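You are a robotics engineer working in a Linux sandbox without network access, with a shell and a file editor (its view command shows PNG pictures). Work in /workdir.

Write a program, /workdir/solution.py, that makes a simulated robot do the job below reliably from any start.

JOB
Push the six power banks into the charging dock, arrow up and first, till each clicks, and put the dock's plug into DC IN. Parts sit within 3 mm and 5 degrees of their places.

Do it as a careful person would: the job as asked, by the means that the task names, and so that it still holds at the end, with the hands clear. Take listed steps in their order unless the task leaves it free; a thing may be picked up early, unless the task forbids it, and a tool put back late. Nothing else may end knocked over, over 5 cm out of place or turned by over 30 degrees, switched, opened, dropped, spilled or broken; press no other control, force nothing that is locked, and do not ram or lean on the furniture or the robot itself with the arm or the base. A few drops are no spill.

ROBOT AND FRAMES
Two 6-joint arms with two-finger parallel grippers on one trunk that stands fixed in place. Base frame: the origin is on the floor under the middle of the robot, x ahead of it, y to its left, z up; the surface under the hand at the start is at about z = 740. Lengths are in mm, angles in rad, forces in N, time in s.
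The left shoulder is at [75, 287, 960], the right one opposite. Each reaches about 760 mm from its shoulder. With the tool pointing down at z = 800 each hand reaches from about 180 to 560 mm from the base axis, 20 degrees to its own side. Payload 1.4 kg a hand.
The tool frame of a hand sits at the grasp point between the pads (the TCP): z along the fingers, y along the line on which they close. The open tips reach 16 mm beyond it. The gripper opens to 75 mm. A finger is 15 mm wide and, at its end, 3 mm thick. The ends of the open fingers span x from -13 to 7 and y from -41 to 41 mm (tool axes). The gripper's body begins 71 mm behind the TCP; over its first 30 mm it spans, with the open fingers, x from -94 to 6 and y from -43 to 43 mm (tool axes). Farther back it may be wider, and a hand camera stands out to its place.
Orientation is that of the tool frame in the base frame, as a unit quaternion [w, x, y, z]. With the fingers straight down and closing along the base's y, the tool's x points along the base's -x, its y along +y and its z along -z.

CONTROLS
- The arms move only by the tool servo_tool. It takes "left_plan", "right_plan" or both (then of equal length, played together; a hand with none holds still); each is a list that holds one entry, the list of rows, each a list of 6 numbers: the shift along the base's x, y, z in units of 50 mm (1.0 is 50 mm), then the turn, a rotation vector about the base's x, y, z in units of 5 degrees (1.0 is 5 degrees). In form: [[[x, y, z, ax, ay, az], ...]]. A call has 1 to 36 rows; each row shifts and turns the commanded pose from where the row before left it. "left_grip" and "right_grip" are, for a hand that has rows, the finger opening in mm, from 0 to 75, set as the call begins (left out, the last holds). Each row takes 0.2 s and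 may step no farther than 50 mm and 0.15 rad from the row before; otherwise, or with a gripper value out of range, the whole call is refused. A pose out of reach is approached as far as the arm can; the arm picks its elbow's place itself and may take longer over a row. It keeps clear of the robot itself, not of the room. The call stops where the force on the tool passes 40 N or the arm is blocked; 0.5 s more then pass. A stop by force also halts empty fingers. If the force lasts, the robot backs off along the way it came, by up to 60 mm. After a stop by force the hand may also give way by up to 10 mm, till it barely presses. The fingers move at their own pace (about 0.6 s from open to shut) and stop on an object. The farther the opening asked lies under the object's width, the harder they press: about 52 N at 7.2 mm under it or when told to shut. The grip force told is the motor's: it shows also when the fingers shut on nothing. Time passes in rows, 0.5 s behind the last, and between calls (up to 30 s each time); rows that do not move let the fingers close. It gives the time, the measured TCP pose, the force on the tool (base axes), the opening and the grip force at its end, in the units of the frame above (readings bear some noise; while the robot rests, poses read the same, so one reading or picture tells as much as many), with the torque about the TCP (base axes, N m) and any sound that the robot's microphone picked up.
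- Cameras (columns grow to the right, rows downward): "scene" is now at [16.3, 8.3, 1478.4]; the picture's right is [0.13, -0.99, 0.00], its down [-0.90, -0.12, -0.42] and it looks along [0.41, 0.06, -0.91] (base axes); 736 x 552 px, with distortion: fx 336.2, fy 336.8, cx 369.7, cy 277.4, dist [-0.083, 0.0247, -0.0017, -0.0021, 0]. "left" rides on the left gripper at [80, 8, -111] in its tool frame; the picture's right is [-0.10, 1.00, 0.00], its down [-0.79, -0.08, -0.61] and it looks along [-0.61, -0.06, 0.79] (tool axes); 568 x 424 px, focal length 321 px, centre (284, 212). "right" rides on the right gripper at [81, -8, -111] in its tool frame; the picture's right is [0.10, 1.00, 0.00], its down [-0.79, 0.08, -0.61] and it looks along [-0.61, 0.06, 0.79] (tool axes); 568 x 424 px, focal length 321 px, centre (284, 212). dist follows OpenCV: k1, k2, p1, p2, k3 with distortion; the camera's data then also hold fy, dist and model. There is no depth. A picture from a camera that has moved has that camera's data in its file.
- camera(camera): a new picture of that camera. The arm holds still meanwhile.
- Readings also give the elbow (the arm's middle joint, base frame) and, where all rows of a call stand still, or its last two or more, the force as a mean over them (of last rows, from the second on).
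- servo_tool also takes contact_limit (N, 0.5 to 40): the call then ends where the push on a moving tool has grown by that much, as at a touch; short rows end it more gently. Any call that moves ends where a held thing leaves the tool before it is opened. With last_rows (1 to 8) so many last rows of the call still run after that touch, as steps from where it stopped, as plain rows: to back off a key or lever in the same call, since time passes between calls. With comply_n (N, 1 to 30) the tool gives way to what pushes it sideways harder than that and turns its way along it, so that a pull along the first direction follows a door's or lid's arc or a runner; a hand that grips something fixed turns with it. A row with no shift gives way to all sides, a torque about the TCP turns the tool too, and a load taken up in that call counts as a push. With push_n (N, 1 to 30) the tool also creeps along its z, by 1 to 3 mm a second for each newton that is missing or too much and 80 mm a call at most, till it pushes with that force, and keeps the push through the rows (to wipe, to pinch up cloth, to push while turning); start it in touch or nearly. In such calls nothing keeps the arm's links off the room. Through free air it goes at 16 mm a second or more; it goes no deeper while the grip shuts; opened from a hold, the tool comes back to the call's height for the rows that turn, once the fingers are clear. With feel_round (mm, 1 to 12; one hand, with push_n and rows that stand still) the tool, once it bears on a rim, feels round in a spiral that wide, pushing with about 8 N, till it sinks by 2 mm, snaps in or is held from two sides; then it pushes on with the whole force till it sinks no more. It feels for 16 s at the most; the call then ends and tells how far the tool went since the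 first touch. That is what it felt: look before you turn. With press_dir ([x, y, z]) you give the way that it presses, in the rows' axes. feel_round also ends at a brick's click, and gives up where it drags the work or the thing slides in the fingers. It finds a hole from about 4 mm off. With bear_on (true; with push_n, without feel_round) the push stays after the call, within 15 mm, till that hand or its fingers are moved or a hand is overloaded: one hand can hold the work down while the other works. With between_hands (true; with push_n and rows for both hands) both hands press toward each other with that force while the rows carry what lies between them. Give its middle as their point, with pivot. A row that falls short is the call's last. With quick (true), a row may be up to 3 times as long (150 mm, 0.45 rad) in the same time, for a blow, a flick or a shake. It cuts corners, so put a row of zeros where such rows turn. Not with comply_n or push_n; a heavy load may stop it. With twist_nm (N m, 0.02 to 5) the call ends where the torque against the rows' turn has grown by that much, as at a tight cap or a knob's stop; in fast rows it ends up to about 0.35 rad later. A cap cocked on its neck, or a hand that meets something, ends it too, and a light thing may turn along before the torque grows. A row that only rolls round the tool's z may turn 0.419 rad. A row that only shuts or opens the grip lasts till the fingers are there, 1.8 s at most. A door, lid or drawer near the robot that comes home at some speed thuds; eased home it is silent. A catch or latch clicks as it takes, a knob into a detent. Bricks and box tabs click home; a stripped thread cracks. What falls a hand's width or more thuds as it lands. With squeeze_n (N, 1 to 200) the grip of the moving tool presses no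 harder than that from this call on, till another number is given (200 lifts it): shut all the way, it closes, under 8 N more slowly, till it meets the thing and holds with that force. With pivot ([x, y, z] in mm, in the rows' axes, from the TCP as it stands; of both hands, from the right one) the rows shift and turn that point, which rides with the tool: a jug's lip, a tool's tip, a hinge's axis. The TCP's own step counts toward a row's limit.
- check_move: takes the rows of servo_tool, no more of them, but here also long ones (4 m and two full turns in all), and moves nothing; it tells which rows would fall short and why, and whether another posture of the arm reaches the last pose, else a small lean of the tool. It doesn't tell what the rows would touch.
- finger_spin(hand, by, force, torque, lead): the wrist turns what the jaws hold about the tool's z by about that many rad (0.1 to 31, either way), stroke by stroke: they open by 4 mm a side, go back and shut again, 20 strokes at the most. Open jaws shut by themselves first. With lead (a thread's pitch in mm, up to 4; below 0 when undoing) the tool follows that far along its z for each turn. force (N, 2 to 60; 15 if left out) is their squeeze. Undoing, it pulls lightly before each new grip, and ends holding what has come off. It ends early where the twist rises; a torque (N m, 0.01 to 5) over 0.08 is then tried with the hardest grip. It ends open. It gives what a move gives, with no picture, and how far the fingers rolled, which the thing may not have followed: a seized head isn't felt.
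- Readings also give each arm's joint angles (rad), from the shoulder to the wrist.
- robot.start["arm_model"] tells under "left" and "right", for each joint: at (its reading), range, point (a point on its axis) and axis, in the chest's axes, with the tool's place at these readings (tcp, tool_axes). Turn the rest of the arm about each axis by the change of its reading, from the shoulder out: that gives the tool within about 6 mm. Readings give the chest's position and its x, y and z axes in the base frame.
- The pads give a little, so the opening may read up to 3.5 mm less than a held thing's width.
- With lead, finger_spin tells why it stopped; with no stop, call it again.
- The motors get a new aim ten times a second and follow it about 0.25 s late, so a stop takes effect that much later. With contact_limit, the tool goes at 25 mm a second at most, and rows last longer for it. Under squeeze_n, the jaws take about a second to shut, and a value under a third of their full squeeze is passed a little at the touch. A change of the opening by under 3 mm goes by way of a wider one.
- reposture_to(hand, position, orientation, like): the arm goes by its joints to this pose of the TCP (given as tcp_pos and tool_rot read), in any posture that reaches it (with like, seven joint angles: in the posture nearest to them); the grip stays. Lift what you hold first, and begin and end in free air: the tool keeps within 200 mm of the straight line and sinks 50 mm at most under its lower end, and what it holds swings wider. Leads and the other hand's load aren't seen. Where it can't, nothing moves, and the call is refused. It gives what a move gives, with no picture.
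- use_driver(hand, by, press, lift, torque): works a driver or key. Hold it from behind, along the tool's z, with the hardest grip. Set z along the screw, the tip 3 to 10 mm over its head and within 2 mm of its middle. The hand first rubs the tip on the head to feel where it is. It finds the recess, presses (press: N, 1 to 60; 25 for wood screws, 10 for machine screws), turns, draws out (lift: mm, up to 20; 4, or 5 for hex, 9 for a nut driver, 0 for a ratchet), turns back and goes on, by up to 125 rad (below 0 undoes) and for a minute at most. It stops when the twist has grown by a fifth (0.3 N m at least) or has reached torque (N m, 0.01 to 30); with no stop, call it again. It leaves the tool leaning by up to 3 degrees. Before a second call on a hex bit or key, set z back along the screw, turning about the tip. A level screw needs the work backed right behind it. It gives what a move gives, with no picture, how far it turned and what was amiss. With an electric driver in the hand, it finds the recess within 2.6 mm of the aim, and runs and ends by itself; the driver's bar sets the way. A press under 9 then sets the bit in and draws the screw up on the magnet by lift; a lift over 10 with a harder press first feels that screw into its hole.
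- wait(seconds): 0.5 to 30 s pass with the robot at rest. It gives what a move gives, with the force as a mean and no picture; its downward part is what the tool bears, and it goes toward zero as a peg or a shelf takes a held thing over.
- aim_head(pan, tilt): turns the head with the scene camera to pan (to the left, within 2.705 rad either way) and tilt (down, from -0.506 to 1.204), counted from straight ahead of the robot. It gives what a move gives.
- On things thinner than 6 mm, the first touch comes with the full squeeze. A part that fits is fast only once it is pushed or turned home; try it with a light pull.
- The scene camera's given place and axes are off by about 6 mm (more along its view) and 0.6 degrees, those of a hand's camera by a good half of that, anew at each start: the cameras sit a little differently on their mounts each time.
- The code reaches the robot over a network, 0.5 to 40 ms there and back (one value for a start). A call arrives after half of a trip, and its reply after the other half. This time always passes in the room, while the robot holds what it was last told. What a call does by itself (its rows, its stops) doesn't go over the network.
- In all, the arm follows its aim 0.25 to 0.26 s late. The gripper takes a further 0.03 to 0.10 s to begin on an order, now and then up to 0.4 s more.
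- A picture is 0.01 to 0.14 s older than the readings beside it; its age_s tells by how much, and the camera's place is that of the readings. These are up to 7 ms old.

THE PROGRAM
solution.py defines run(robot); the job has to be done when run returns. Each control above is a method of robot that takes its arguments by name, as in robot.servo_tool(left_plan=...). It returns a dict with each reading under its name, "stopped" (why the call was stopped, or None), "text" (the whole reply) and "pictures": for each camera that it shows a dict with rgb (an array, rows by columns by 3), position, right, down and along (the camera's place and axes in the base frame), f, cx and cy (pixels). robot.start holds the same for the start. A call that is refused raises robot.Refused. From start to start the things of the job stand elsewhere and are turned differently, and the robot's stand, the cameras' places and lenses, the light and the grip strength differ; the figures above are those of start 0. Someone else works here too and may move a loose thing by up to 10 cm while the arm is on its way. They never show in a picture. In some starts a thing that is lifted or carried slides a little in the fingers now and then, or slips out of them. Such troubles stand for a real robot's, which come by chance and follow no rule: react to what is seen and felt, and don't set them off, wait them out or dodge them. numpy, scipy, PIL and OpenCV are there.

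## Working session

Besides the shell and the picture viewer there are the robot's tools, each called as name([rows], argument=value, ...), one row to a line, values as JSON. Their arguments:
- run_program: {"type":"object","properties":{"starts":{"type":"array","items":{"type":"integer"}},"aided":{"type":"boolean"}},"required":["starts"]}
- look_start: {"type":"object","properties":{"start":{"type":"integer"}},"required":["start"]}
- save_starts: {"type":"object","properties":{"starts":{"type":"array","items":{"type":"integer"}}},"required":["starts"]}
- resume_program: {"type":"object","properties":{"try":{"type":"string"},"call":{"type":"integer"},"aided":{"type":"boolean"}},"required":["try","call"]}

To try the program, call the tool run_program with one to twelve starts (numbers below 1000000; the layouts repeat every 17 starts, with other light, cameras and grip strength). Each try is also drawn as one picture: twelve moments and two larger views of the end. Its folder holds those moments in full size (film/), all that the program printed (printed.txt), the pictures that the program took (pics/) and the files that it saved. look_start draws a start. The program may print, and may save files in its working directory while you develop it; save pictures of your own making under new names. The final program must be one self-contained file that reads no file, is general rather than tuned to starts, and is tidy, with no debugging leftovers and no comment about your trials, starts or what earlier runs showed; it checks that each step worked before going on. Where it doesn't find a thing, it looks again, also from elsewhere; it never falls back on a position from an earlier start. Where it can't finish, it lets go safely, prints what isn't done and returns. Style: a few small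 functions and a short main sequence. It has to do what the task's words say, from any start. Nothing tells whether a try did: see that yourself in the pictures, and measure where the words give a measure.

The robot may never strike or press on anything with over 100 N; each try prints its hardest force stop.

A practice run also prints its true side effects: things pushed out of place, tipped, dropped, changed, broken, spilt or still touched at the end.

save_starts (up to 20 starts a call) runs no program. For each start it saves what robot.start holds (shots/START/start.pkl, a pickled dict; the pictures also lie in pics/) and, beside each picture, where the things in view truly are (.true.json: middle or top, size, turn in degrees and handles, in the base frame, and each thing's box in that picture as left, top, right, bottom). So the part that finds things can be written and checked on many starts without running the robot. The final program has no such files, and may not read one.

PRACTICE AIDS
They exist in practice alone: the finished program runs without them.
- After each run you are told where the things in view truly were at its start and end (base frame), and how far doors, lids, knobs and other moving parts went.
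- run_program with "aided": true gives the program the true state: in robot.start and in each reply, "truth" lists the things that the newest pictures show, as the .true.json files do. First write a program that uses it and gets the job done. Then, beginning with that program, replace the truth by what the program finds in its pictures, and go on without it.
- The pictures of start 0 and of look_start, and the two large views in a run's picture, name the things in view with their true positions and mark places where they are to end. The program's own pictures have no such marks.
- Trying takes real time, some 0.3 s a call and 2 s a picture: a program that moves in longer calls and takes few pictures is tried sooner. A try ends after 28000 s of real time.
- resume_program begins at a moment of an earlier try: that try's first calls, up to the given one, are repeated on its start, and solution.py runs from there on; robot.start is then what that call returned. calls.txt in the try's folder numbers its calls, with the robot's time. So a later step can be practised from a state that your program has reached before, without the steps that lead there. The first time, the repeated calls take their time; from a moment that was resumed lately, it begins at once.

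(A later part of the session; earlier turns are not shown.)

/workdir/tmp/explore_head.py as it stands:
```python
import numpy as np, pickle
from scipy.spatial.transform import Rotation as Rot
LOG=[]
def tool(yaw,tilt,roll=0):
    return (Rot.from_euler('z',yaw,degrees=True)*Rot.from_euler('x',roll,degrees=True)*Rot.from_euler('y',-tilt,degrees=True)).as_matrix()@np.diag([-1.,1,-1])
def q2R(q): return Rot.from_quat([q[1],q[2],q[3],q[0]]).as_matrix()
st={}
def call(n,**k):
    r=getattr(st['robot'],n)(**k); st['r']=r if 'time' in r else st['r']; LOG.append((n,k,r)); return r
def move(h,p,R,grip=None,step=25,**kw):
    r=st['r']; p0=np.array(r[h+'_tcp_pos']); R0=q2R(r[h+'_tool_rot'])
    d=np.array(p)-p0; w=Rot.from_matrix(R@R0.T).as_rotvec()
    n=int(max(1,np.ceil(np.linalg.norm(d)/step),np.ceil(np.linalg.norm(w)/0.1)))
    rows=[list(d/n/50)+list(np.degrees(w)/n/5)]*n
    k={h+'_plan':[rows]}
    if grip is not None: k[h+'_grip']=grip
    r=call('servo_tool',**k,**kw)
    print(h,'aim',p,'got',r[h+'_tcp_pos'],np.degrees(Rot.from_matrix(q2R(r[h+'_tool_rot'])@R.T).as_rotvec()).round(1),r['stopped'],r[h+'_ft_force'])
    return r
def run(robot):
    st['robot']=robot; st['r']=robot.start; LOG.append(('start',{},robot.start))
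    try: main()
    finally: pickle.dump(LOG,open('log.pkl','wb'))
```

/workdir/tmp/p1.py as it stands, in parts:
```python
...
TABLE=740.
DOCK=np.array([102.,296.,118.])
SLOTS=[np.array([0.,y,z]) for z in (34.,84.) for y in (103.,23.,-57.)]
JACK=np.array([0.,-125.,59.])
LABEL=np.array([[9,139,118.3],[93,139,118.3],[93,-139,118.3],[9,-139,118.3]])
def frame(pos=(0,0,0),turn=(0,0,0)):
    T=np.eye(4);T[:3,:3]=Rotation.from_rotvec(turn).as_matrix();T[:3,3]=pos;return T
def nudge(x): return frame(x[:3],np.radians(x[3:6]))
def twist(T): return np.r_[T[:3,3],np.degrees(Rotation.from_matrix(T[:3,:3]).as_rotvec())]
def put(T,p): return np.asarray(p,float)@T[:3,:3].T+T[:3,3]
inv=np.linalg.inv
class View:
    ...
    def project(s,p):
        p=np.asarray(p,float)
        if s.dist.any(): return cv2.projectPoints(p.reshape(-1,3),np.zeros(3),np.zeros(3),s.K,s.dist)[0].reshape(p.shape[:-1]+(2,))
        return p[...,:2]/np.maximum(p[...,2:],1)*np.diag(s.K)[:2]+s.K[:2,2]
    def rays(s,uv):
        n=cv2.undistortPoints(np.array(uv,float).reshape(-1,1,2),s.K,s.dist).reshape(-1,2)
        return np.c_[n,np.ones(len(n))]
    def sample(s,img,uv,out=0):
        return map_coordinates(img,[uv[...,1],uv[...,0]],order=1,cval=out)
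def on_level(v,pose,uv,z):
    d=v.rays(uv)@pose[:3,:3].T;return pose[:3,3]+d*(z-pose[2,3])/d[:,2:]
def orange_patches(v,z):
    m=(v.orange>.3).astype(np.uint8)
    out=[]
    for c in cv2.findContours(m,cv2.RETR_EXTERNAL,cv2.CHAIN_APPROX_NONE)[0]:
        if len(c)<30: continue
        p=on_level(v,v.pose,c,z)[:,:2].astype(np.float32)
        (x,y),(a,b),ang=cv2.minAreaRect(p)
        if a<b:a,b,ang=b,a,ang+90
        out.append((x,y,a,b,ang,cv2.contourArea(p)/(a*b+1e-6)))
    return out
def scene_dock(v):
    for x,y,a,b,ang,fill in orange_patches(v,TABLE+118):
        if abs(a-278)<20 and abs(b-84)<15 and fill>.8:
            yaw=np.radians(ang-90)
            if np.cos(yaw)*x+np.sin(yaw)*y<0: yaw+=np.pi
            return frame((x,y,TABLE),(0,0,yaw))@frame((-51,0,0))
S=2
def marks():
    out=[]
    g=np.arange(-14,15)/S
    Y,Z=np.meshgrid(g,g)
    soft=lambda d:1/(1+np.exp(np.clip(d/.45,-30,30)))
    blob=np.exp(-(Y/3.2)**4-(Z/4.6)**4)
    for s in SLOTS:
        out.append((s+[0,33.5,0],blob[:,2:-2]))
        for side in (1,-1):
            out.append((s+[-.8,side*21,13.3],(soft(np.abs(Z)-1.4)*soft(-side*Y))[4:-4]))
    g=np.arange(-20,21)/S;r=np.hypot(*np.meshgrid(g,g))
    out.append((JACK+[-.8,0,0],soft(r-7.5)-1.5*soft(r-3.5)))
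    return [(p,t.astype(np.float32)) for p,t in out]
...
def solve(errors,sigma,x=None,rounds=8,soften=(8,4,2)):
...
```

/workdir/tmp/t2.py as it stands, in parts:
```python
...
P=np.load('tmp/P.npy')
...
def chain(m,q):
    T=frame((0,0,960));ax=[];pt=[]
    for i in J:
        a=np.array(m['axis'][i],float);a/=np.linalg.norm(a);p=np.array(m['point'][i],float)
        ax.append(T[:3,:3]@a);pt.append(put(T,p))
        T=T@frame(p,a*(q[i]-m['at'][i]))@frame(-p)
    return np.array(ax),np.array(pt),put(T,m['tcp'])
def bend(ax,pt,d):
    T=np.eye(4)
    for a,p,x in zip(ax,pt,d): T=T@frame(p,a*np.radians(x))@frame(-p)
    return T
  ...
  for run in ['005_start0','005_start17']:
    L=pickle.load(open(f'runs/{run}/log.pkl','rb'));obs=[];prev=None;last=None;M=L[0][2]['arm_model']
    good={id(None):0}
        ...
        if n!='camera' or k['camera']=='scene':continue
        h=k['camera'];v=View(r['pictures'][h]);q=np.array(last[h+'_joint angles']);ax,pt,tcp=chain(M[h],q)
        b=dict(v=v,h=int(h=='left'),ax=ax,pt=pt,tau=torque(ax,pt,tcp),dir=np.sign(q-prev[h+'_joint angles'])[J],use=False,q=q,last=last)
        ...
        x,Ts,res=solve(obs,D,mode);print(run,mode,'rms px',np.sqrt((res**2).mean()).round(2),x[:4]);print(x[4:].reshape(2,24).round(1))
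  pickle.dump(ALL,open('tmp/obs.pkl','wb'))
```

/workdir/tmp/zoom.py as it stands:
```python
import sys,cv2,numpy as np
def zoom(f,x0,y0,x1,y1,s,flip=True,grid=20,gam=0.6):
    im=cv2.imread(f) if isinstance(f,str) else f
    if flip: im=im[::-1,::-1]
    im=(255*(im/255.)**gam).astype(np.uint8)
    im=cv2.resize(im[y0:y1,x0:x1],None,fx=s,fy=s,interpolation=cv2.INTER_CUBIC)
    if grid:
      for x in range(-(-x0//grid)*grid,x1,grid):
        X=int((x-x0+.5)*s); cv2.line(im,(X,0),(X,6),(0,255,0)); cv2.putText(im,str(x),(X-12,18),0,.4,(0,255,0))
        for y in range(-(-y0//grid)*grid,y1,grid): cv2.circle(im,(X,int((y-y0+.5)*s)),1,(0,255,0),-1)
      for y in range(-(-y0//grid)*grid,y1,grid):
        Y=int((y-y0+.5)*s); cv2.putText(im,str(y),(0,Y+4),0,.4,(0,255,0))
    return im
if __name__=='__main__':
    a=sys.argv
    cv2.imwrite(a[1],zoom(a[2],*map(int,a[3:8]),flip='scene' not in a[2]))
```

```bash
cd /workdir; cat >> tmp/p1.py <<'E'
BANK=np.array([104.,52.,18.]);ROUND=2.5
SIGNS=np.array([(x,y,z) for x in (-1,1) for y in (-1,1) for z in (-1,1)])
def outline(v,T,size,rad):
    C=put(T,SIGNS*(size/2-rad));uv=v.project(C)
    ring=cv2.convexHull(uv.astype(np.float32),returnPoints=False).ravel()
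    pts,nrm=[],[]
    for i,j in zip(ring,np.roll(ring,-1)):
        N=np.cross(C[i],C[j]);N*=np.sign(N@(C[i]-T[:3,3]))/np.linalg.norm(N)
        k=int(np.clip(np.linalg.norm(uv[i]-uv[j])/5,1,14))
        t=(np.arange(k)[:,None]+1)/(k+1)
        pts+=list(C[i]+t*(C[j]-C[i])+rad*N);nrm+=[N[:2]/np.linalg.norm(N[:2])]*k
    return put(inv(T),pts),np.array(nrm)
def find_edges(v,T,pts,nrm,reach):
    uv=v.project(put(T,pts));s=np.arange(-reach-3,reach+3.1,.5)
    line=uv[:,None]+s[:,None]*nrm[:,None]
    c=v.sample(v.chroma,line,np.nan);o=v.sample(v.orange,line,np.nan)
    drop=np.nan_to_num(c[:,4:-8]-c[:,8:-4])
    good=(o[:,:-12]>.25)&(o[:,12:]<.2)
    sc=drop*good*(1-.5*(s[6:-6]/reach)**2)
    k=sc.argmax(1);i=np.arange(len(k));ok=(sc[i,k]>.1)&(k>0)&(k<sc.shape[1]-1)
    k=k.clip(1,sc.shape[1]-2);a,b,c=drop[i,k-1],drop[i,k],drop[i,k+1]
    ok&=(b>=a)&(b>=c)
    d=s[6:-6][k]+.25*(a-c)/(a-2*b+c-1e-9)
    return ok,uv+d[:,None]*nrm
def fit_bank(v,T0,sigma,reaches=(14,8,4,3),size=BANK,rad=ROUND):
    x=np.zeros(6);T=T0
    for reach in reaches:
        pts,nrm=outline(v,T,size,rad);ok,uv=find_edges(v,T,pts,nrm,reach)
        if ok.sum()<8: return None,0,None
        x,r=solve(lambda x:((v.project(put(T0@nudge(x),pts[ok]))-uv[ok])*nrm[ok]).sum(1)/.4,sigma,x,rounds=5,soften=(reach,reach/2));T=T0@nudge(x)
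    return T,(np.abs(r)<2.5).sum()/len(pts),(pts[ok],nrm[ok],uv[ok],r*.4)
E
cat > tmp/t4.py <<'E'
import sys,pickle,time,json
sys.path.insert(0,'tmp')
from t2 import *
ALL=pickle.load(open('tmp/obs.pkl','rb'))
tr=[t for t in json.load(open('shots/0/pics/000_scene.true.json'))['things'] if 'bank' in t['name']]
B=[frame(t['centre'],(0,0,np.radians(t['yaw']+90))) for t in tr]
for run,(obs,D) in ALL.items():
    x,Ts,res=solve(obs,D,'s')
    Dk=D@nudge([x[0],x[1],x[2],0,0,x[3]])
    ims=[]
    for b,T in zip(obs,Ts):
        v=b['v'];W=T@inv(Dk);b['banks']=[]
        im=(255*(v.rgb[:,:,::-1]/255)**.6).astype(np.uint8).copy()
        for k,Bk in enumerate(B):
            T0=W@Bk
            if T0[2,3]<100 or np.abs(v.project(T0[:3,3])-[284,212]).max()>230: continue
            T1,q,e=fit_bank(v,T0,[15,15,2,1,1,3],(25,14,8,4,3))
            if q>.75:
                b['banks'].append((k,T1,e))
                for p in e[2]: cv2.circle(im,tuple(p.round().astype(int)),1,(0,255,0),-1)
                if run.endswith('17'):print(b['h'],k,round(q,2),np.std(e[3]).round(2),twist(inv(W)@T1)[[0,1,2,5]]-twist(Bk)[[0,1,2,5]])
    # joint fit
    sig=np.r_[20,20,5,2,.05,.05,np.tile(np.r_[[3]*6,[3]*3,[.4]*3,[.01,.3,.5,2,2,2],[.3]*6],2),np.tile([.3,.3,.3],6),1,1,1]
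    def res(x):
        Dk=D@nudge([x[0],x[1],x[2],0,0,x[3]]);o=[]
        for b in obs:
            y=x[6+24*b['h']:30+24*b['h']]
            W=inv(bend(b['ax'],b['pt'],y[:6]+y[12:18]*b['tau']+y[18:24]*b['dir'])@b['v'].pose@nudge(y[6:12]))
            if b['use']: o.append((b['v'].project(put(W@Dk,P[b['idx']]*[1,1+x[4],1+x[5]]))-b['uv']).ravel()/.5)
            for k,T1,(pts,nrm,uv,r) in b['banks']:
                z=x[54+3*k:57+3*k]
                o.append(((b['v'].project(put(W@B[k]@nudge([z[0],z[1],0,0,0,z[2]]),pts*(1+x[72:75]/BANK)))-uv)*nrm).sum(1)/1.2)
        return np.concatenate(o)
    x,r=gn(res,sig,soften=(100,30,10,3),rounds=7)
    print(run,r.std(),twist(D@nudge([x[0],x[1],x[2],0,0,x[3]])),'scale',(x[4:6]*100),'bank size',x[72:]);print(x[6:54].reshape(2,24).round(1))
    v=View([r for n,k,r in pickle.load(open(f'runs/{run}/log.pkl','rb')) if n=='camera'][0]['pictures']['scene'])
    print(np.array(orange_patches(v,755)).round(1)[:6])
E
python3 tmp/t4.py
```

```text
005_start0 0.9390157175783236 [404.13 -50.4  740.62   0.     0.     0.03] scale [-2.34 -2.02] bank size [-0.59 -0.76 -0.59]
[[-2.   3.  -3.3  2.8 -0.8 -5.1 -0.6 -0.8  6.9 -1.  -0.2 -0.   0.  -0.1  0.3  1.5 -1.7  0.  -0.3 -0.   0.3  0.5 -0.3 -0.3]
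 [-0.5  0.1 -1.   2.1  1.4  1.8  0.2  1.8 -2.6 -0.3 -0.  -0.   0.   0.1  0.1  0.6  0.4  0.2 -0.1 -0.1  0.1  0.2 -0.1 -0.1]]
[[204.6 -14.1 104.9  53.9  77.2   0.9]
 [271.4 134.6 108.2  52.7  40.    0.9]
 [339.8 -47.7 106.3  56.4 100.3   0.9]
 [321.8 336.3 106.5  57.3 151.1   0.9]
 [435.7 207.9 110.6  52.8  13.    0.9]
 [497.2 340.8 109.8  57.5 169.8   0.9]]
0 5 0.98 0.08 [-18.86   4.79   0.18  -0.06]
0 0 1.0 0.08 [-17.37   9.38   0.05   0.11]
0 5 0.79 0.13 [-19.49   5.18   2.21  -0.26]
0 5 0.92 0.1 [-20.88   5.16   2.22  -0.35]
0 5 0.86 0.16 [-20.52   5.12   2.    -0.55]
0 0 0.92 0.21 [-19.38   8.61   0.35   0.14]
0 5 0.95 0.22 [-21.36   5.93   1.66  -0.75]
0 5 0.89 0.28 [-21.06   5.06   1.66  -0.18]
0 1 0.85 0.15 [-18.22   9.86  -0.94   1.  ]
0 5 0.92 0.14 [-20.53   3.27   1.29   0.06]
0 5 0.93 0.18 [-19.23   7.16   1.12  -0.92]
0 5 0.88 0.15 [-18.77   5.51  -0.08  -0.86]
0 2 1.0 0.12 [-21.44   9.15   0.83  -0.75]
0 3 0.96 0.16 [-21.43  17.16   1.07   0.85]
0 4 0.82 0.17 [-20.87   1.29   3.11   0.38]
0 5 0.97 0.09 [-18.71   5.51   0.02  -0.33]
1 0 0.94 0.11 [-16.27   6.04   0.14   0.44]
1 5 0.98 0.09 [-15.95   2.1    0.47  -0.41]
1 0 1.0 0.12 [-17.96   8.    -0.03   0.14]
1 5 0.92 0.12 [-19.83   5.55   2.13  -0.68]
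1 5 0.96 0.08 [-20.22   5.35   2.3   -0.77]
1 5 0.87 0.14 [-21.01   6.18   1.66  -0.74]
1 0 0.98 0.21 [-19.14   8.37  -0.62   0.02]
1 5 0.93 0.2 [-20.84   6.35   1.37  -0.87]
1 5 0.89 0.2 [-20.31   5.32   1.96  -0.35]
1 5 0.85 0.18 [-19.22   4.73   1.29  -0.07]
1 5 0.9 0.11 [-20.81   6.49   1.22  -0.81]
1 0 0.91 0.14 [-18.86   9.06   0.82   0.45]
1 5 0.98 0.11 [-18.85   6.28   1.24  -0.61]
1 4 0.91 0.06 [-20.37   4.31   0.8   -0.09]
1 5 0.9 0.06 [-19.03   2.98  -0.15  -0.57]
005_start17 0.8748700205352326 [404.31 -50.45 740.62   0.     0.     0.1 ] scale [-2.28 -1.88] bank size [-0.44 -0.72 -0.54]
[[-2.   2.1 -2.3  2.5 -0.5 -5.1  0.4 -1.  -3.8 -0.3 -0.  -0.2  0.  -0.   0.2  1.6 -1.5 -0.2 -0.1  0.   0.3  0.6 -0.1 -0.2]
 [-0.4  0.3 -0.7  2.2  1.4  2.  -1.2 -1.8  2.8 -0.1  0.4  0.3  0.   0.   0.   0.9  0.8  0.3 -0.1 -0.   0.   0.1 -0.1 -0.2]]
[[210.2 -14.6 101.2  53.   76.5   0.9]
 [274.7 129.  104.3  51.6  39.7   0.9]
 [340.7 -47.7 103.2  55.3 101.4   0.9]
 [323.3 324.  102.6  55.8 150.9   0.9]
 [433.2 199.3 107.   51.8  13.2   0.9]
 [492.6 328.  106.5  55.5 170.2   0.9]]
```

```bash
cd /workdir; python3 - <<'E'
import sys,cv2
sys.path.insert(0,'tmp')
from zoom import zoom
import numpy as np
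a=zoom('runs/005_start17/pics/060_left.png',340,60,568,424,2,gam=.5)
b=zoom('runs/005_start17/pics/000_scene.png',80,280,680,552,2,flip=False,grid=40,gam=.5)
o=np.zeros((728,456+1200,3),np.uint8);o[:,:456]=a;o[:544,456:]=b
cv2.imwrite('tmp/a.png',o)
E
```

```text
(no output)
```

View /workdir/tmp/a.png

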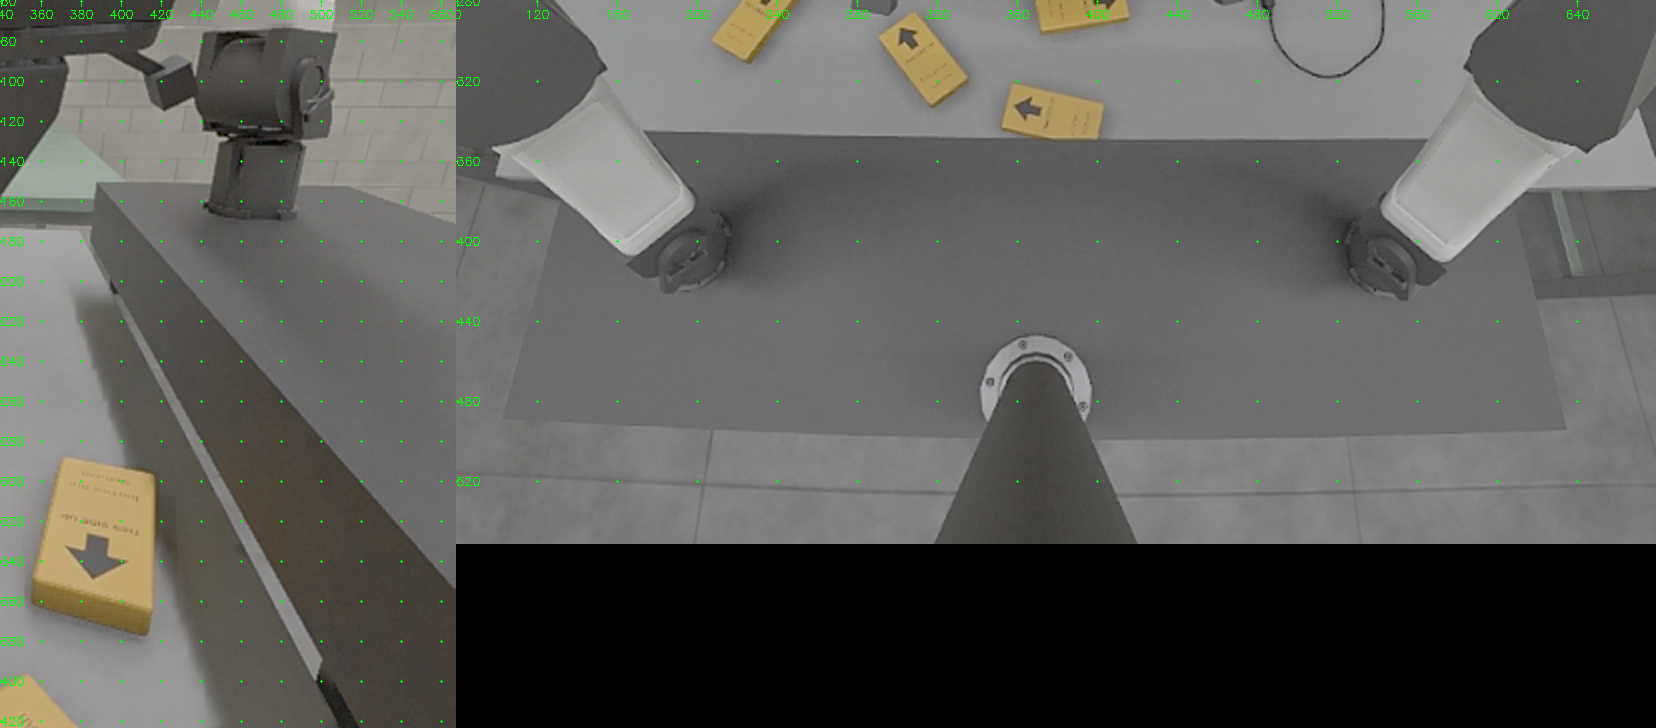

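```bash
cd /workdir; python3 - <<'E'
s=open('tmp/p1.py').read()
s=s.replace("DOCK=np.array([102.,296.,118.])","DOCK=np.array([100.,290.,116.])").replace("for z in (34.,84.) for y in (103.,23.,-57.)","for z in (34.,82.) for y in (100.,22.,-56.)").replace("[0.,-125.,59.]","[0.,-122.,58.]").replace("side*21,13.3","side*20.3,13.9").replace("TABLE+118","TABLE+116").replace("abs(a-278)","abs(a-274)").replace("frame((-51,0,0))","frame((-50,0,0))")
open('tmp/p1.py','w').write(s)
E
cat > tmp/t5.py <<'E'
import sys,pickle,time,json
sys.path.insert(0,'tmp')
from t2 import *
L=pickle.load(open('runs/005_start17/log.pkl','rb'));M=L[0][2]['arm_model']
v=View(L[0][2]['pictures']['scene'])
for z in (850,860,870): print(z,on_level(v,v.pose,[(300,347.5),(400,349),(103,489),(634,494)],z).ravel())
P_=[]
for n,k,r in L:
    if 'time' in r: last=r
    if n=='camera' and k['camera']=='left': P_.append((r,last))
off={'right':[-2,1.5,-1,3,-.6,-5.1],'left':[-.4,.3,-.7,2.4,1.4,2]}
def true(h,last):
    ax,pt,tcp=chain(M[h],np.array(last[h+'_joint angles']));return bend(ax,pt,off[h])
def tp(h,last):
    q=last[h+'_tool_rot'];return frame(last[h+'_tcp_pos'],Rotation.from_quat([*q[1:],q[0]]).as_rotvec())
r,last=P_[-2];v=View(r['pictures']['left']);W=true('left',last)@v.pose
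def onplane(v,W,uv,axis,val):
    d=v.rays([(567-a,423-b) for a,b in uv])@W[:3,:3].T;return W[:3,3]+d*(val-W[axis,3])/d[:,axis:axis+1]
for x in (150,155,160,165): print(x,onplane(v,W,[(387,151),(567,354),(385,180),(500,389)],0,x).ravel())
G=inv(true('right',last)@tp('right',last))
print('cam',onplane(v,G@W,[(412,94),(430,87),(440,108),(420,115),(410,88),(385,78)],1,-8))
r,last=P_[-1];v=View(r['pictures']['left']);W=true('left',last)@v.pose
print('finger',onplane(v,G@W,[(258,129),(275,141),(290,159),(300,185),(310,224),(320,229),(360,172)],1,29))
print('body',onplane(v,G@W,[(270,99),(285,72),(303,81),(318,52),(360,110)],1,10))
for i in range(17):
    s=pickle.load(open(f'shots/{i}/start.pkl','rb'));v=View(s['pictures']['scene']);d=scene_dock(v)
    print(i,None if d is None else twist(d)[[0,1,5]],end='; ')
E
python3 tmp/t5.py
```

```text
850 [ 164.1   130.5   850.    163.46  -53.61  850.    -79.22  435.08  850.    -79.54 -435.05  850.  ]
860 [ 161.76  128.43  860.    161.13  -52.75  860.    -77.69  428.16  860.    -78.   -428.12  860.  ]
870 [ 159.41  126.37  870.    158.8   -51.88  870.    -76.16  421.25  870.    -76.47 -421.19  870.  ]
150 [ 150.   -495.43  854.34  150.    112.47  848.51  150.   -486.83  788.61  150.     70.95  776.77]
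155 [ 155.   -465.25  859.3   155.    118.54  853.7   155.   -456.99  796.19  155.     78.66  784.81]
160 [ 160.   -435.07  864.27  160.    124.61  858.9   160.   -427.15  803.76  160.     86.37  792.85]
165 [ 165.   -404.89  869.23  165.    130.67  864.09  165.   -397.31  811.33  165.     94.09  800.9 ]
cam [[  67.1    -8.   -123.09]
 [  81.14   -8.   -138.17]
 [ 105.11   -8.   -123.67]
 [  88.97   -8.   -107.07]
 [  61.32   -8.   -127.68]
 [  29.62   -8.   -124.85]]
finger [[-96.74  29.   -52.22]
 [-77.76  29.   -48.84]
 [-57.62  29.   -39.39]
 [-37.69  29.   -20.28]
 [-10.41  29.    12.52]
 [  1.45  29.    13.14]
 [  9.8   29.   -56.57]]
body [[ -98.08   10.    -81.02]
 [ -95.07   10.   -108.85]
 [ -76.25   10.   -108.9 ]
 [ -74.57   10.   -137.1 ]
 [ -14.3    10.   -108.64]]
0 None; 1 [500.04 284.75  45.2 ]; 2 None; 3 None; 4 [ 468.44 -152.13    0.47]; 5 [ 408.25 -153.97    0.22]; 6 None; 7 [ 512.83 -102.1    -0.41]; 8 None; 9 None; 10 None; 11 None; 12 [445.6  -54.44  -0.64]; 13 [535.05 -34.88  -0.27]; 14 None; 15 None; 16 [505.26  11.41   1.29]; 
```

```bash
cd /workdir; sed -i "s/^    print(h,'aim'/    if VERB: print(h,'aim'/; s/^LOG=\[\]/LOG=[];VERB=False/" tmp/explore_head.py; cat tmp/explore_head.py > solution.py; cat >> solution.py <<'E'
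def main():
    for h,s in (('left',1),('right',-1)):
        p=np.array(st['r'][h+'_tcp_pos'])
        if p[2]<1000: move(h,[p[0]+40*(p[0]<260),p[1],1010],tool(0,0))
        move(h,[170,s*520,1020],tool(s*40,0),step=40)
    call('camera',camera='scene')
E
```

```text
(no output)
```

run_program(starts=[1,2,3,6,8,9,10,11,14,15])

```text
start 1: the program ran to its end; ended at 6 s after 4 calls; force stops 0; side effects: none; picture: runs/006_start1/film.png
truly, at the start (base frame, mm): rental power bank middle [393.0, 520.0, 749.0], turned -19.0 degrees; rental power bank middle [291.0, 556.0, 749.0], turned -41.0 degrees; rental power bank middle [348.0, 308.0, 749.0], turned -35.0 degrees; rental power bank middle [292.0, 435.0, 749.0], turned -47.0 degrees; rental power bank middle [541.0, 160.0, 749.0], turned 35.0 degrees; rental power bank middle [502.0, 61.0, 749.0], turned -109.0 degrees; dock plug middle [657.0, 108.0, 747.0], turned -49.0 degrees
truly, at the end (base frame, mm): rental power bank middle [393.0, 520.0, 749.0], turned -19.0 degrees; rental power bank middle [291.0, 556.0, 749.0], turned -41.0 degrees; rental power bank middle [348.0, 308.0, 749.0], turned -35.0 degrees; rental power bank middle [292.0, 435.0, 749.0], turned -47.0 degrees; rental power bank middle [541.0, 160.0, 749.0], turned 35.0 degrees; rental power bank middle [502.0, 61.0, 749.0], turned -109.0 degrees; dock plug middle [657.0, 108.0, 747.0], turned -49.0 degrees

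start 2: the program ran to its end; ended at 7 s after 4 calls; force stops 0; side effects: none; picture: runs/006_start2/film.png
truly, at the start (base frame, mm): rental power bank middle [516.0, 50.0, 749.0], turned -83.0 degrees; rental power bank middle [515.0, 234.0, 749.0], turned -134.0 degrees; rental power bank middle [336.0, 47.0, 749.0], turned -59.0 degrees; rental power bank middle [359.0, 215.0, 749.0], turned -85.0 degrees; rental power bank middle [366.0, -108.0, 749.0], turned 14.0 degrees; rental power bank middle [377.0, -302.0, 749.0], turned -179.0 degrees; dock plug middle [457.0, -386.0, 747.0], turned -87.0 degrees; dock cord middle [513.0, -501.0, 743.0]
truly, at the end (base frame, mm): rental power bank middle [516.0, 50.0, 749.0], turned -83.0 degrees; rental power bank middle [515.0, 234.0, 749.0], turned -134.0 degrees; rental power bank middle [336.0, 47.0, 749.0], turned -59.0 degrees; rental power bank middle [359.0, 215.0, 749.0], turned -85.0 degrees; rental power bank middle [366.0, -108.0, 749.0], turned 14.0 degrees; rental power bank middle [377.0, -302.0, 749.0], turned -179.0 degrees; dock plug middle [457.0, -386.0, 747.0], turned -87.0 degrees; dock cord middle [513.0, -501.0, 743.0]

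start 3: the program ran to its end; ended at 5 s after 3 calls; force stops 0; side effects: none; picture: runs/006_start3/film.png
truly, at the start (base frame, mm): rental power bank middle [421.0, 156.0, 749.0], turned -96.0 degrees; rental power bank middle [451.0, 267.0, 749.0], turned -101.0 degrees; rental power bank middle [317.0, 73.0, 749.0], turned -85.0 degrees; rental power bank middle [231.0, 210.0, 749.0], turned -75.0 degrees; rental power bank middle [311.0, -90.0, 749.0], turned -33.0 degrees; rental power bank middle [316.0, -239.0, 749.0], turned -174.0 degrees; dock plug middle [412.0, -346.0, 747.0], turned -95.0 degrees; dock cord middle [426.0, -447.0, 743.0]; dock leaflet middle [623.0, -14.0, 873.0], turned -91.0 degrees
truly, at the end (base frame, mm): rental power bank middle [421.0, 156.0, 749.0], turned -96.0 degrees; rental power bank middle [451.0, 267.0, 749.0], turned -101.0 degrees; rental power bank middle [317.0, 73.0, 749.0], turned -85.0 degrees; rental power bank middle [231.0, 210.0, 749.0], turned -75.0 degrees; rental power bank middle [311.0, -90.0, 749.0], turned -33.0 degrees; rental power bank middle [316.0, -239.0, 749.0], turned -174.0 degrees; dock plug middle [412.0, -346.0, 747.0], turned -95.0 degrees; dock cord middle [426.0, -447.0, 743.0]

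start 6: the program ran to its end; ended at 6 s after 3 calls; force stops 0; side effects: none; picture: runs/006_start6/film.png
truly, at the start (base frame, mm): rental power bank middle [569.0, 288.0, 749.0], turned -101.0 degrees; rental power bank middle [534.0, 412.0, 749.0], turned -107.0 degrees; rental power bank middle [330.0, 241.0, 749.0], turned -55.0 degrees; rental power bank middle [382.0, 375.0, 749.0], turned -90.0 degrees; rental power bank middle [375.0, 95.0, 749.0], turned -24.0 degrees; rental power bank middle [392.0, -78.0, 749.0], turned -157.0 degrees; dock plug middle [466.0, -215.0, 747.0], turned -92.0 degrees
truly, at the end (base frame, mm): rental power bank middle [569.0, 288.0, 749.0], turned -101.0 degrees; rental power bank middle [534.0, 412.0, 749.0], turned -107.0 degrees; rental power bank middle [330.0, 241.0, 749.0], turned -55.0 degrees; rental power bank middle [382.0, 375.0, 749.0], turned -90.0 degrees; rental power bank middle [375.0, 95.0, 749.0], turned -24.0 degrees; rental power bank middle [392.0, -78.0, 749.0], turned -157.0 degrees; dock plug middle [466.0, -215.0, 747.0], turned -92.0 degrees

start 8: the program ran to its end; ended at 6 s after 3 calls; force stops 0; side effects: none; picture: runs/006_start8/film.png
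truly, at the start (base frame, mm): rental power bank middle [523.0, 188.0, 749.0], turned -116.0 degrees; rental power bank middle [519.0, 295.0, 749.0], turned -76.0 degrees; rental power bank middle [220.0, 112.0, 749.0], turned -70.0 degrees; rental power bank middle [365.0, 361.0, 749.0], turned -100.0 degrees; rental power bank middle [299.0, -16.0, 749.0], turned 22.0 degrees; rental power bank middle [368.0, -215.0, 749.0], turned -142.0 degrees; dock plug middle [419.0, -312.0, 747.0], turned -88.0 degrees; dock cord middle [427.0, -403.0, 743.0]
truly, at the end (base frame, mm): rental power bank middle [523.0, 188.0, 749.0], turned -116.0 degrees; rental power bank middle [519.0, 295.0, 749.0], turned -76.0 degrees; rental power bank middle [220.0, 112.0, 749.0], turned -70.0 degrees; rental power bank middle [365.0, 361.0, 749.0], turned -100.0 degrees; rental power bank middle [299.0, -16.0, 749.0], turned 22.0 degrees; rental power bank middle [368.0, -215.0, 749.0], turned -142.0 degrees; dock plug middle [419.0, -312.0, 747.0], turned -88.0 degrees; dock cord middle [427.0, -403.0, 743.0]

start 9: the program ran to its end; ended at 5 s after 3 calls; force stops 0; side effects: none; picture: runs/006_start9/film.png
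truly, at the start (base frame, mm): rental power bank middle [448.0, 142.0, 749.0], turned -89.0 degrees; rental power bank middle [493.0, 283.0, 749.0], turned -96.0 degrees; rental power bank middle [227.0, 87.0, 749.0], turned -73.0 degrees; rental power bank middle [363.0, 298.0, 749.0], turned -71.0 degrees; rental power bank middle [327.0, -150.0, 749.0], turned -8.0 degrees; rental power bank middle [237.0, -174.0, 749.0], turned -164.0 degrees; dock plug middle [429.0, -382.0, 747.0], turned -87.0 degrees; dock cord middle [429.0, -461.0, 743.0]
truly, at the end (base frame, mm): rental power bank middle [448.0, 142.0, 749.0], turned -89.0 degrees; rental power bank middle [493.0, 283.0, 749.0], turned -96.0 degrees; rental power bank middle [227.0, 87.0, 749.0], turned -73.0 degrees; rental power bank middle [363.0, 298.0, 749.0], turned -71.0 degrees; rental power bank middle [327.0, -150.0, 749.0], turned -8.0 degrees; rental power bank middle [237.0, -174.0, 749.0], turned -164.0 degrees; dock plug middle [429.0, -382.0, 747.0], turned -87.0 degrees; dock cord middle [429.0, -461.0, 743.0]

start 10: the program ran to its end; ended at 5 s after 3 calls; force stops 0; side effects: none; picture: runs/006_start10/film.png
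truly, at the start (base frame, mm): rental power bank middle [494.0, 261.0, 749.0], turned -98.0 degrees; rental power bank middle [587.0, 355.0, 749.0], turned -112.0 degrees; rental power bank middle [368.0, 166.0, 749.0], turned -63.0 degrees; rental power bank middle [318.0, 325.0, 749.0], turned -81.0 degrees; rental power bank middle [382.0, -87.0, 749.0], turned -18.0 degrees; rental power bank middle [275.0, -46.0, 749.0], turned -147.0 degrees; dock plug middle [462.0, -261.0, 747.0], turned -93.0 degrees; dock cord middle [475.0, -352.0, 743.0]
truly, at the end (base frame, mm): rental power bank middle [494.0, 261.0, 749.0], turned -98.0 degrees; rental power bank middle [587.0, 355.0, 749.0], turned -112.0 degrees; rental power bank middle [368.0, 166.0, 749.0], turned -63.0 degrees; rental power bank middle [318.0, 325.0, 749.0], turned -81.0 degrees; rental power bank middle [382.0, -87.0, 749.0], turned -18.0 degrees; rental power bank middle [275.0, -46.0, 749.0], turned -147.0 degrees; dock plug middle [462.0, -261.0, 747.0], turned -93.0 degrees; dock cord middle [475.0, -352.0, 743.0]

start 11: the program ran to its end; ended at 4 s after 3 calls; force stops 0; side effects: none; picture: runs/006_start11/film.png
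truly, at the start (base frame, mm): rental power bank middle [538.0, 130.0, 749.0], turned -120.0 degrees; rental power bank middle [591.0, 255.0, 749.0], turned -115.0 degrees; rental power bank middle [285.0, 61.0, 749.0], turned -82.0 degrees; rental power bank middle [394.0, 272.0, 749.0], turned -130.0 degrees; rental power bank middle [363.0, -92.0, 749.0], turned -5.0 degrees; rental power bank middle [309.0, -294.0, 749.0], turned -172.0 degrees; dock plug middle [466.0, -394.0, 747.0], turned -97.0 degrees; dock cord middle [476.0, -462.0, 743.0]
truly, at the end (base frame, mm): rental power bank middle [538.0, 130.0, 749.0], turned -120.0 degrees; rental power bank middle [591.0, 255.0, 749.0], turned -115.0 degrees; rental power bank middle [285.0, 61.0, 749.0], turned -82.0 degrees; rental power bank middle [394.0, 272.0, 749.0], turned -130.0 degrees; rental power bank middle [363.0, -92.0, 749.0], turned -5.0 degrees; rental power bank middle [309.0, -294.0, 749.0], turned -172.0 degrees; dock plug middle [466.0, -394.0, 747.0], turned -97.0 degrees; dock cord middle [476.0, -462.0, 743.0]

start 14: the program ran to its end; ended at 5 s after 3 calls; force stops 0; side effects: none; picture: runs/006_start14/film.png
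truly, at the start (base frame, mm): rental power bank middle [550.0, 187.0, 749.0], turned -98.0 degrees; rental power bank middle [643.0, 306.0, 749.0], turned -95.0 degrees; rental power bank middle [339.0, 102.0, 749.0], turned -104.0 degrees; rental power bank middle [352.0, 321.0, 749.0], turned -72.0 degrees; rental power bank middle [402.0, -37.0, 749.0], turned -11.0 degrees; rental power bank middle [404.0, -199.0, 749.0], turned 170.0 degrees; dock plug middle [480.0, -332.0, 747.0], turned -91.0 degrees
truly, at the end (base frame, mm): rental power bank middle [550.0, 187.0, 749.0], turned -98.0 degrees; rental power bank middle [643.0, 306.0, 749.0], turned -95.0 degrees; rental power bank middle [339.0, 102.0, 749.0], turned -104.0 degrees; rental power bank middle [352.0, 321.0, 749.0], turned -72.0 degrees; rental power bank middle [402.0, -37.0, 749.0], turned -11.0 degrees; rental power bank middle [404.0, -199.0, 749.0], turned 170.0 degrees; dock plug middle [480.0, -332.0, 747.0], turned -91.0 degrees

start 15: the program ran to its end; ended at 5 s after 3 calls; force stops 0; side effects: none; picture: runs/006_start15/film.png
truly, at the start (base frame, mm): rental power bank middle [511.0, 183.0, 749.0], turned -68.0 degrees; rental power bank middle [567.0, 300.0, 749.0], turned -135.0 degrees; rental power bank middle [345.0, 96.0, 749.0], turned -42.0 degrees; rental power bank middle [372.0, 243.0, 749.0], turned -127.0 degrees; rental power bank middle [378.0, -37.0, 749.0], turned -25.0 degrees; rental power bank middle [366.0, -170.0, 749.0], turned 166.0 degrees; dock plug middle [461.0, -280.0, 747.0], turned -93.0 degrees; dock cord middle [476.0, -391.0, 743.0]
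truly, at the end (base frame, mm): rental power bank middle [511.0, 183.0, 749.0], turned -68.0 degrees; rental power bank middle [567.0, 300.0, 749.0], turned -135.0 degrees; rental power bank middle [345.0, 96.0, 749.0], turned -42.0 degrees; rental power bank middle [372.0, 243.0, 749.0], turned -127.0 degrees; rental power bank middle [378.0, -37.0, 749.0], turned -25.0 degrees; rental power bank middle [366.0, -170.0, 749.0], turned 166.0 degrees; dock plug middle [461.0, -280.0, 747.0], turned -93.0 degrees; dock cord middle [476.0, -391.0, 743.0]
```

```bash
cd /workdir; cat > tmp/t6.py <<'E'
import sys,pickle,time,json,os
sys.path.insert(0,'tmp')
from p1 import *
LAY={}
for i in range(17):
    f=f'runs/006_start{i}/log.pkl' if i else 'runs/005_start0/log.pkl'
    if os.path.exists(f): pic=[r for n,k,r in pickle.load(open(f,'rb')) if n=='camera'][0]['pictures']['scene']
    else: pic=pickle.load(open(f'shots/{i}/start.pkl','rb'))['pictures']['scene']
    T={}
    for c in ['scene','left','right']:
        for t in json.load(open(f'shots/{i}/pics/000_{c}.true.json'))['things']: T[(t['name'],tuple(t['centre']))]=t
    B=[frame(t['centre'],(0,0,np.radians(t['yaw']+90))) for t in T.values() if 'bank' in t['name']]
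    Pl=[frame(t['centre'],(0,0,np.radians(t['yaw']+90))) for t in T.values() if 'plug' in t['name']][0]
    v=View(pic);D=scene_dock(v)
    fits=[]
    for b in B:
        T1,q,e=fit_bank(v,inv(v.pose)@b,[10,10,.01,.01,.01,3],(8,5,3))
        fits.append((b,q,e))
    def res(x): return np.concatenate([((v.project(put(inv(v.pose@nudge(x))@b,e[0]))-e[2])*e[1]).sum(1)/.5 for b,q,e in fits if q>.6])
    x,r=solve(res,[6,6,10,.6,.6,.6]);v.pose=v.pose@nudge(x);D2=scene_dock(v)
    LAY[i]=dict(D=D2,B=B,plug=Pl,pic=pic)
    print(i,'dock',twist(D2)[[0,1,5]].round(1),'err',(twist(D)-twist(D2))[[0,1,5]].round(1),'plug',twist(inv(D2)@Pl)[[0,1,5]].round(0),'banks',*[twist(inv(D2)@b)[[0,1,5]].round(0).astype(int) for b in B if abs((inv(D2)@b)[1,3])<240 and (inv(D2)@b)[0,3]>-115])
pickle.dump(LAY,open('tmp/lay.pkl','wb'))
# gripper outline from own camera
L=pickle.load(open('runs/004_start0/log.pkl','rb'))
for n,k,r in L:
    if 'time' in r:last=r
    if n=='camera' and k['camera']=='right':break
v=View(r['pictures']['right']);q=last['right_tool_rot'];G=inv(frame(last['right_tcp_pos'],Rotation.from_quat([*q[1:],q[0]]).as_rotvec()))@v.pose
def onplane(v,W,uv,axis,val):
    d=v.rays([(567-a,423-b) for a,b in uv])@W[:3,:3].T;return W[:3,3]+d*(val-W[axis,3])/d[:,axis:axis+1]
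print(onplane(v,G,[(42,75),(60,110),(547,70),(530,108),(470,165),(420,205),(194,240),(368,255),(165,205),(120,160)],0,5))
E
python3 tmp/t6.py
```

```text
0 dock [407.4 -51.1  -0. ] err [ 1.8  0.4 -0.1] plug [ -42. -218.    1.] banks [-63   3 -79]
1 dock [500.6 287.   45.2] err [-0.3 -2.6  0.2] plug [ -17. -237.   -4.] banks [-93 123  10] [ -62 -118   80]
2 dock [ 505.9 -151.2   -0.1] err [-0.1  2.4 -0.5] plug [ -49. -235.    3.] banks [ 10 201   7]
3 dock [ 406.  -100.9    0. ] err [9.2 3.7 1. ] plug [   6. -245.   -5.] banks [-89 174   5] [-95  11  57] [ -90 -138  -84]
4 dock [ 456.6 -151.4    0.1] err [11.9 -0.7  0.4] plug [  15. -244.   -4.] banks [-95 127   7] [-61   6 -85]
5 dock [ 406.8 -151.4    0.2] err [ 1.5 -2.6 -0. ] plug [  14. -233.   -2.] banks [ 18 209  19]Traceback (most recent call last):
  File "/workdir/tmp/t6.py", line 22, in <module>
    print(i,'dock',twist(D2)[[0,1,5]].round(1),'err',(twist(D)-twist(D2))[[0,1,5]].round(1),'plug',twist(inv(D2)@Pl)[[0,1,5]].round(0),'banks',*[twist(inv(D2)@b)[[0,1,5]].round(0).astype(int) for b in B if abs((inv(D2)@b)[1,3])<240 and (inv(D2)@b)[0,3]>-115])
                   ~~~~~^^^^
  File "/workdir/tmp/p1.py", line 14, in twist
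    def twist(T): return np.r_[T[:3,3],np.degrees(Rotation.from_matrix(T[:3,:3]).as_rotvec())]
                               ~^^^^^^
TypeError: 'NoneType' object is not subscriptable
```

```bash
cd /workdir; python3 - <<'E'
import sys,pickle
sys.path.insert(0,'tmp')
from p1 import *
pic=[r for n,k,r in pickle.load(open('runs/006_start6/log.pkl','rb')) if n=='camera'][0]['pictures']['scene']
v=View(pic);print(np.array([o for o in orange_patches(v,856) if o[2]>120]))
cv2.imwrite('tmp/a.png',np.hstack([pic['rgb'][100:400,150:550,::-1],cv2.cvtColor((v.orange*400).clip(0,255).astype(np.uint8),8)[100:400,150:550]]))
E
```

```text
[[588.09  45.79 277.42 152.59  89.8    0.65]
 [881.18 406.4  146.9   35.03  62.9    0.68]]
```

View /workdir/tmp/a.png

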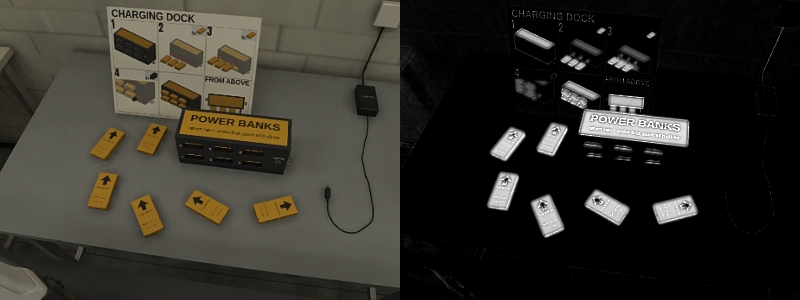

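```bash
cd /workdir; sed -i 's/m=(v.orange>.3).astype(np.uint8)/m=((v.orange>.3)\&(v.chroma>.6*np.percentile(v.chroma[v.orange>.3],75))).astype(np.uint8)/' tmp/p1.py; python3 tmp/t6.py
```

```text
0 dock [406.3 -51.1  -0. ] err [ 1.7  0.5 -0.1] plug [ -41. -218.    1.] banks [-62   3 -79]
1 dock [500.  286.9  45.1] err [-0.3 -2.6  0.2] plug [ -16. -237.   -4.] banks [-92 123  10] [ -61 -119   80]
2 dock [ 505.9 -151.1   -0. ] err [-0.1  2.4 -0.5] plug [ -49. -235.    3.] banks [ 10 201   7]
3 dock [ 405.5 -100.6   -0.2] err [9.3 3.9 0.8] plug [   7. -245.   -5.] banks [-89 173   5] [-95  10  57] [ -89 -139  -84]
4 dock [ 456.4 -151.5    0.1] err [11.9 -0.7  0.4] plug [  15. -243.   -4.] banks [-95 127   7] [-60   7 -85]
5 dock [ 406.7 -151.3    0.2] err [ 1.5 -2.6 -0. ] plug [  14. -233.   -2.] banks [ 18 209  19]
6 dock [506.3  49.2   0. ] err [-0.6 -3.3 -0.3] plug [ -40. -264.   -2.] banks [ 63 239 -11] [-114 -127  -67]
7 dock [ 506.1 -101.1   -0.1] err [ 6.3 -1.2 -0.3] plug [   6. -231.   -7.] banks [ 37 233  36] [-107   37   64] [-103 -102  -76]
8 dock [406.1 -49.3  -0. ] err [ 8.9 -5.8  0.1] plug [  13. -263.    2.] banks [117 237 -26] [-107   33  112] [ -38 -166  -52]
9 dock [ 405.6 -100.7   -0. ] err [  2.2 -10.1  -1.1] plug [  24. -281.    3.] banks [-79 -49  82]
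10 dock [456.4  -0.5  -0.1] err [2.3 1.1 0.5] plug [   6. -260.   -3.] banks [-89 166  27] [-74 -87  72]
11 dock [ 456.4 -100.9   -0.1] err [1.4 8.6 0.3] plug [  10. -293.   -7.] banks [ 81 231 -30] [-93   9  85]
12 dock [457.1 -47.6   0.4] err [-11.7  -6.5  -1. ] plug [ -31. -281.    6.] banks [ 15 234 -12] [-105   17   60] [-113 -188  -63]
13 dock [555.9 -54.4  -0.5] err [-22.2  19.5   0.2] plug [ -20. -218.    0.] banks [-95 -86 -58]
14 dock [506.2 -50.8   0.2] err [4.5 2.2 0.1] plug [ -27. -281.   -1.] banks [ 45 238  -8] [-104   14   79] [-103 -148 -100]
15 dock [456.4 -50.6  -0. ] err [-3.1  8.3  0.6] plug [   5. -229.   -3.] banks [ 54 234  22] [-112  146   48] [-78  14  65] [ -90 -120 -104]
16 dock [509.4   2.8   0.4] err [-4.8  9.2  0.3] plug [ -51. -278.    3.] banks [ 85 214 -11] [-70 -99  71]
[[  5.    65.99 -65.28]
 [  5.    67.26 -54.12]
 [  5.   -60.63 -73.62]
 [  5.   -62.69 -63.72]
 [  5.   -57.12 -43.32]
 [  5.   -48.99 -22.92]
 [  5.    41.35  14.06]
 [  5.   -38.44  14.2 ]
 [  5.    47.7  -11.03]
 [  5.    56.63 -34.77]]
```

```bash
cd /workdir
cat tmp/explore_head.py > solution.py; cat >> solution.py <<'E'
def step(h,rows,tag,**k):
    p0=np.array(st['r'][h+'_tcp_pos']);t0=st['r']['time']
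    r=call('servo_tool',**{h+'_plan':[[[a/50 for a in w[:3]]+[a/5 for a in (w[3:] or [0,0,0])] for w in rows]]},**k)
    print(tag,(np.array(r[h+'_tcp_pos'])-p0).round(1),r[h+'_tcp_pos'],r[h+'_ft_force'],round(r['time']-t0,1),r['stopped'] or '')
    return r
def main():
    h='right';Z=[0,0,0]
    move('left',[170,520,1020],tool(40,0),step=40)
    move(h,[330,-150,900],tool(0,30))
    r=move(h,[335,-150,800],tool(0,30));print(r[h+'_tcp_pos'])
    step(h,[Z],'0');step(h,[Z]*5,'0x5')
    for d in ([0,.5,0],[0,.5,0],[0,1,0],[0,-1,0],[0,-1,0],[0,2,0],[0,0,.5],[0,0,.5],[0,0,1],[0,0,-1],[0,0,-1],[0,0,-2],[-1,0,0],[2,0,0]): step(h,[d],d)
    for d in ([0,1,0],[0,-1,0],[0,0,1],[0,0,-1]): step(h,[d,Z,Z,Z,Z],f'{d}+')
    move(h,[335,-150,782],tool(0,30),grip=52)
    r=step(h,[[3,0,0]]*20,'probe',contact_limit=6);call('camera',camera=h)
    step(h,[[-15,0,0]]*2,'back')
    move(h,[335,-190,782],tool(0,30))
    r=step(h,[[0,0,-2]]*20,'table',contact_limit=5);call('camera',camera=h)
    step(h,[Z]*3,'0');step(h,[[0,0,2]],'up');step(h,[[0,0,20]],'up')
E
```

```text
(no output)
```

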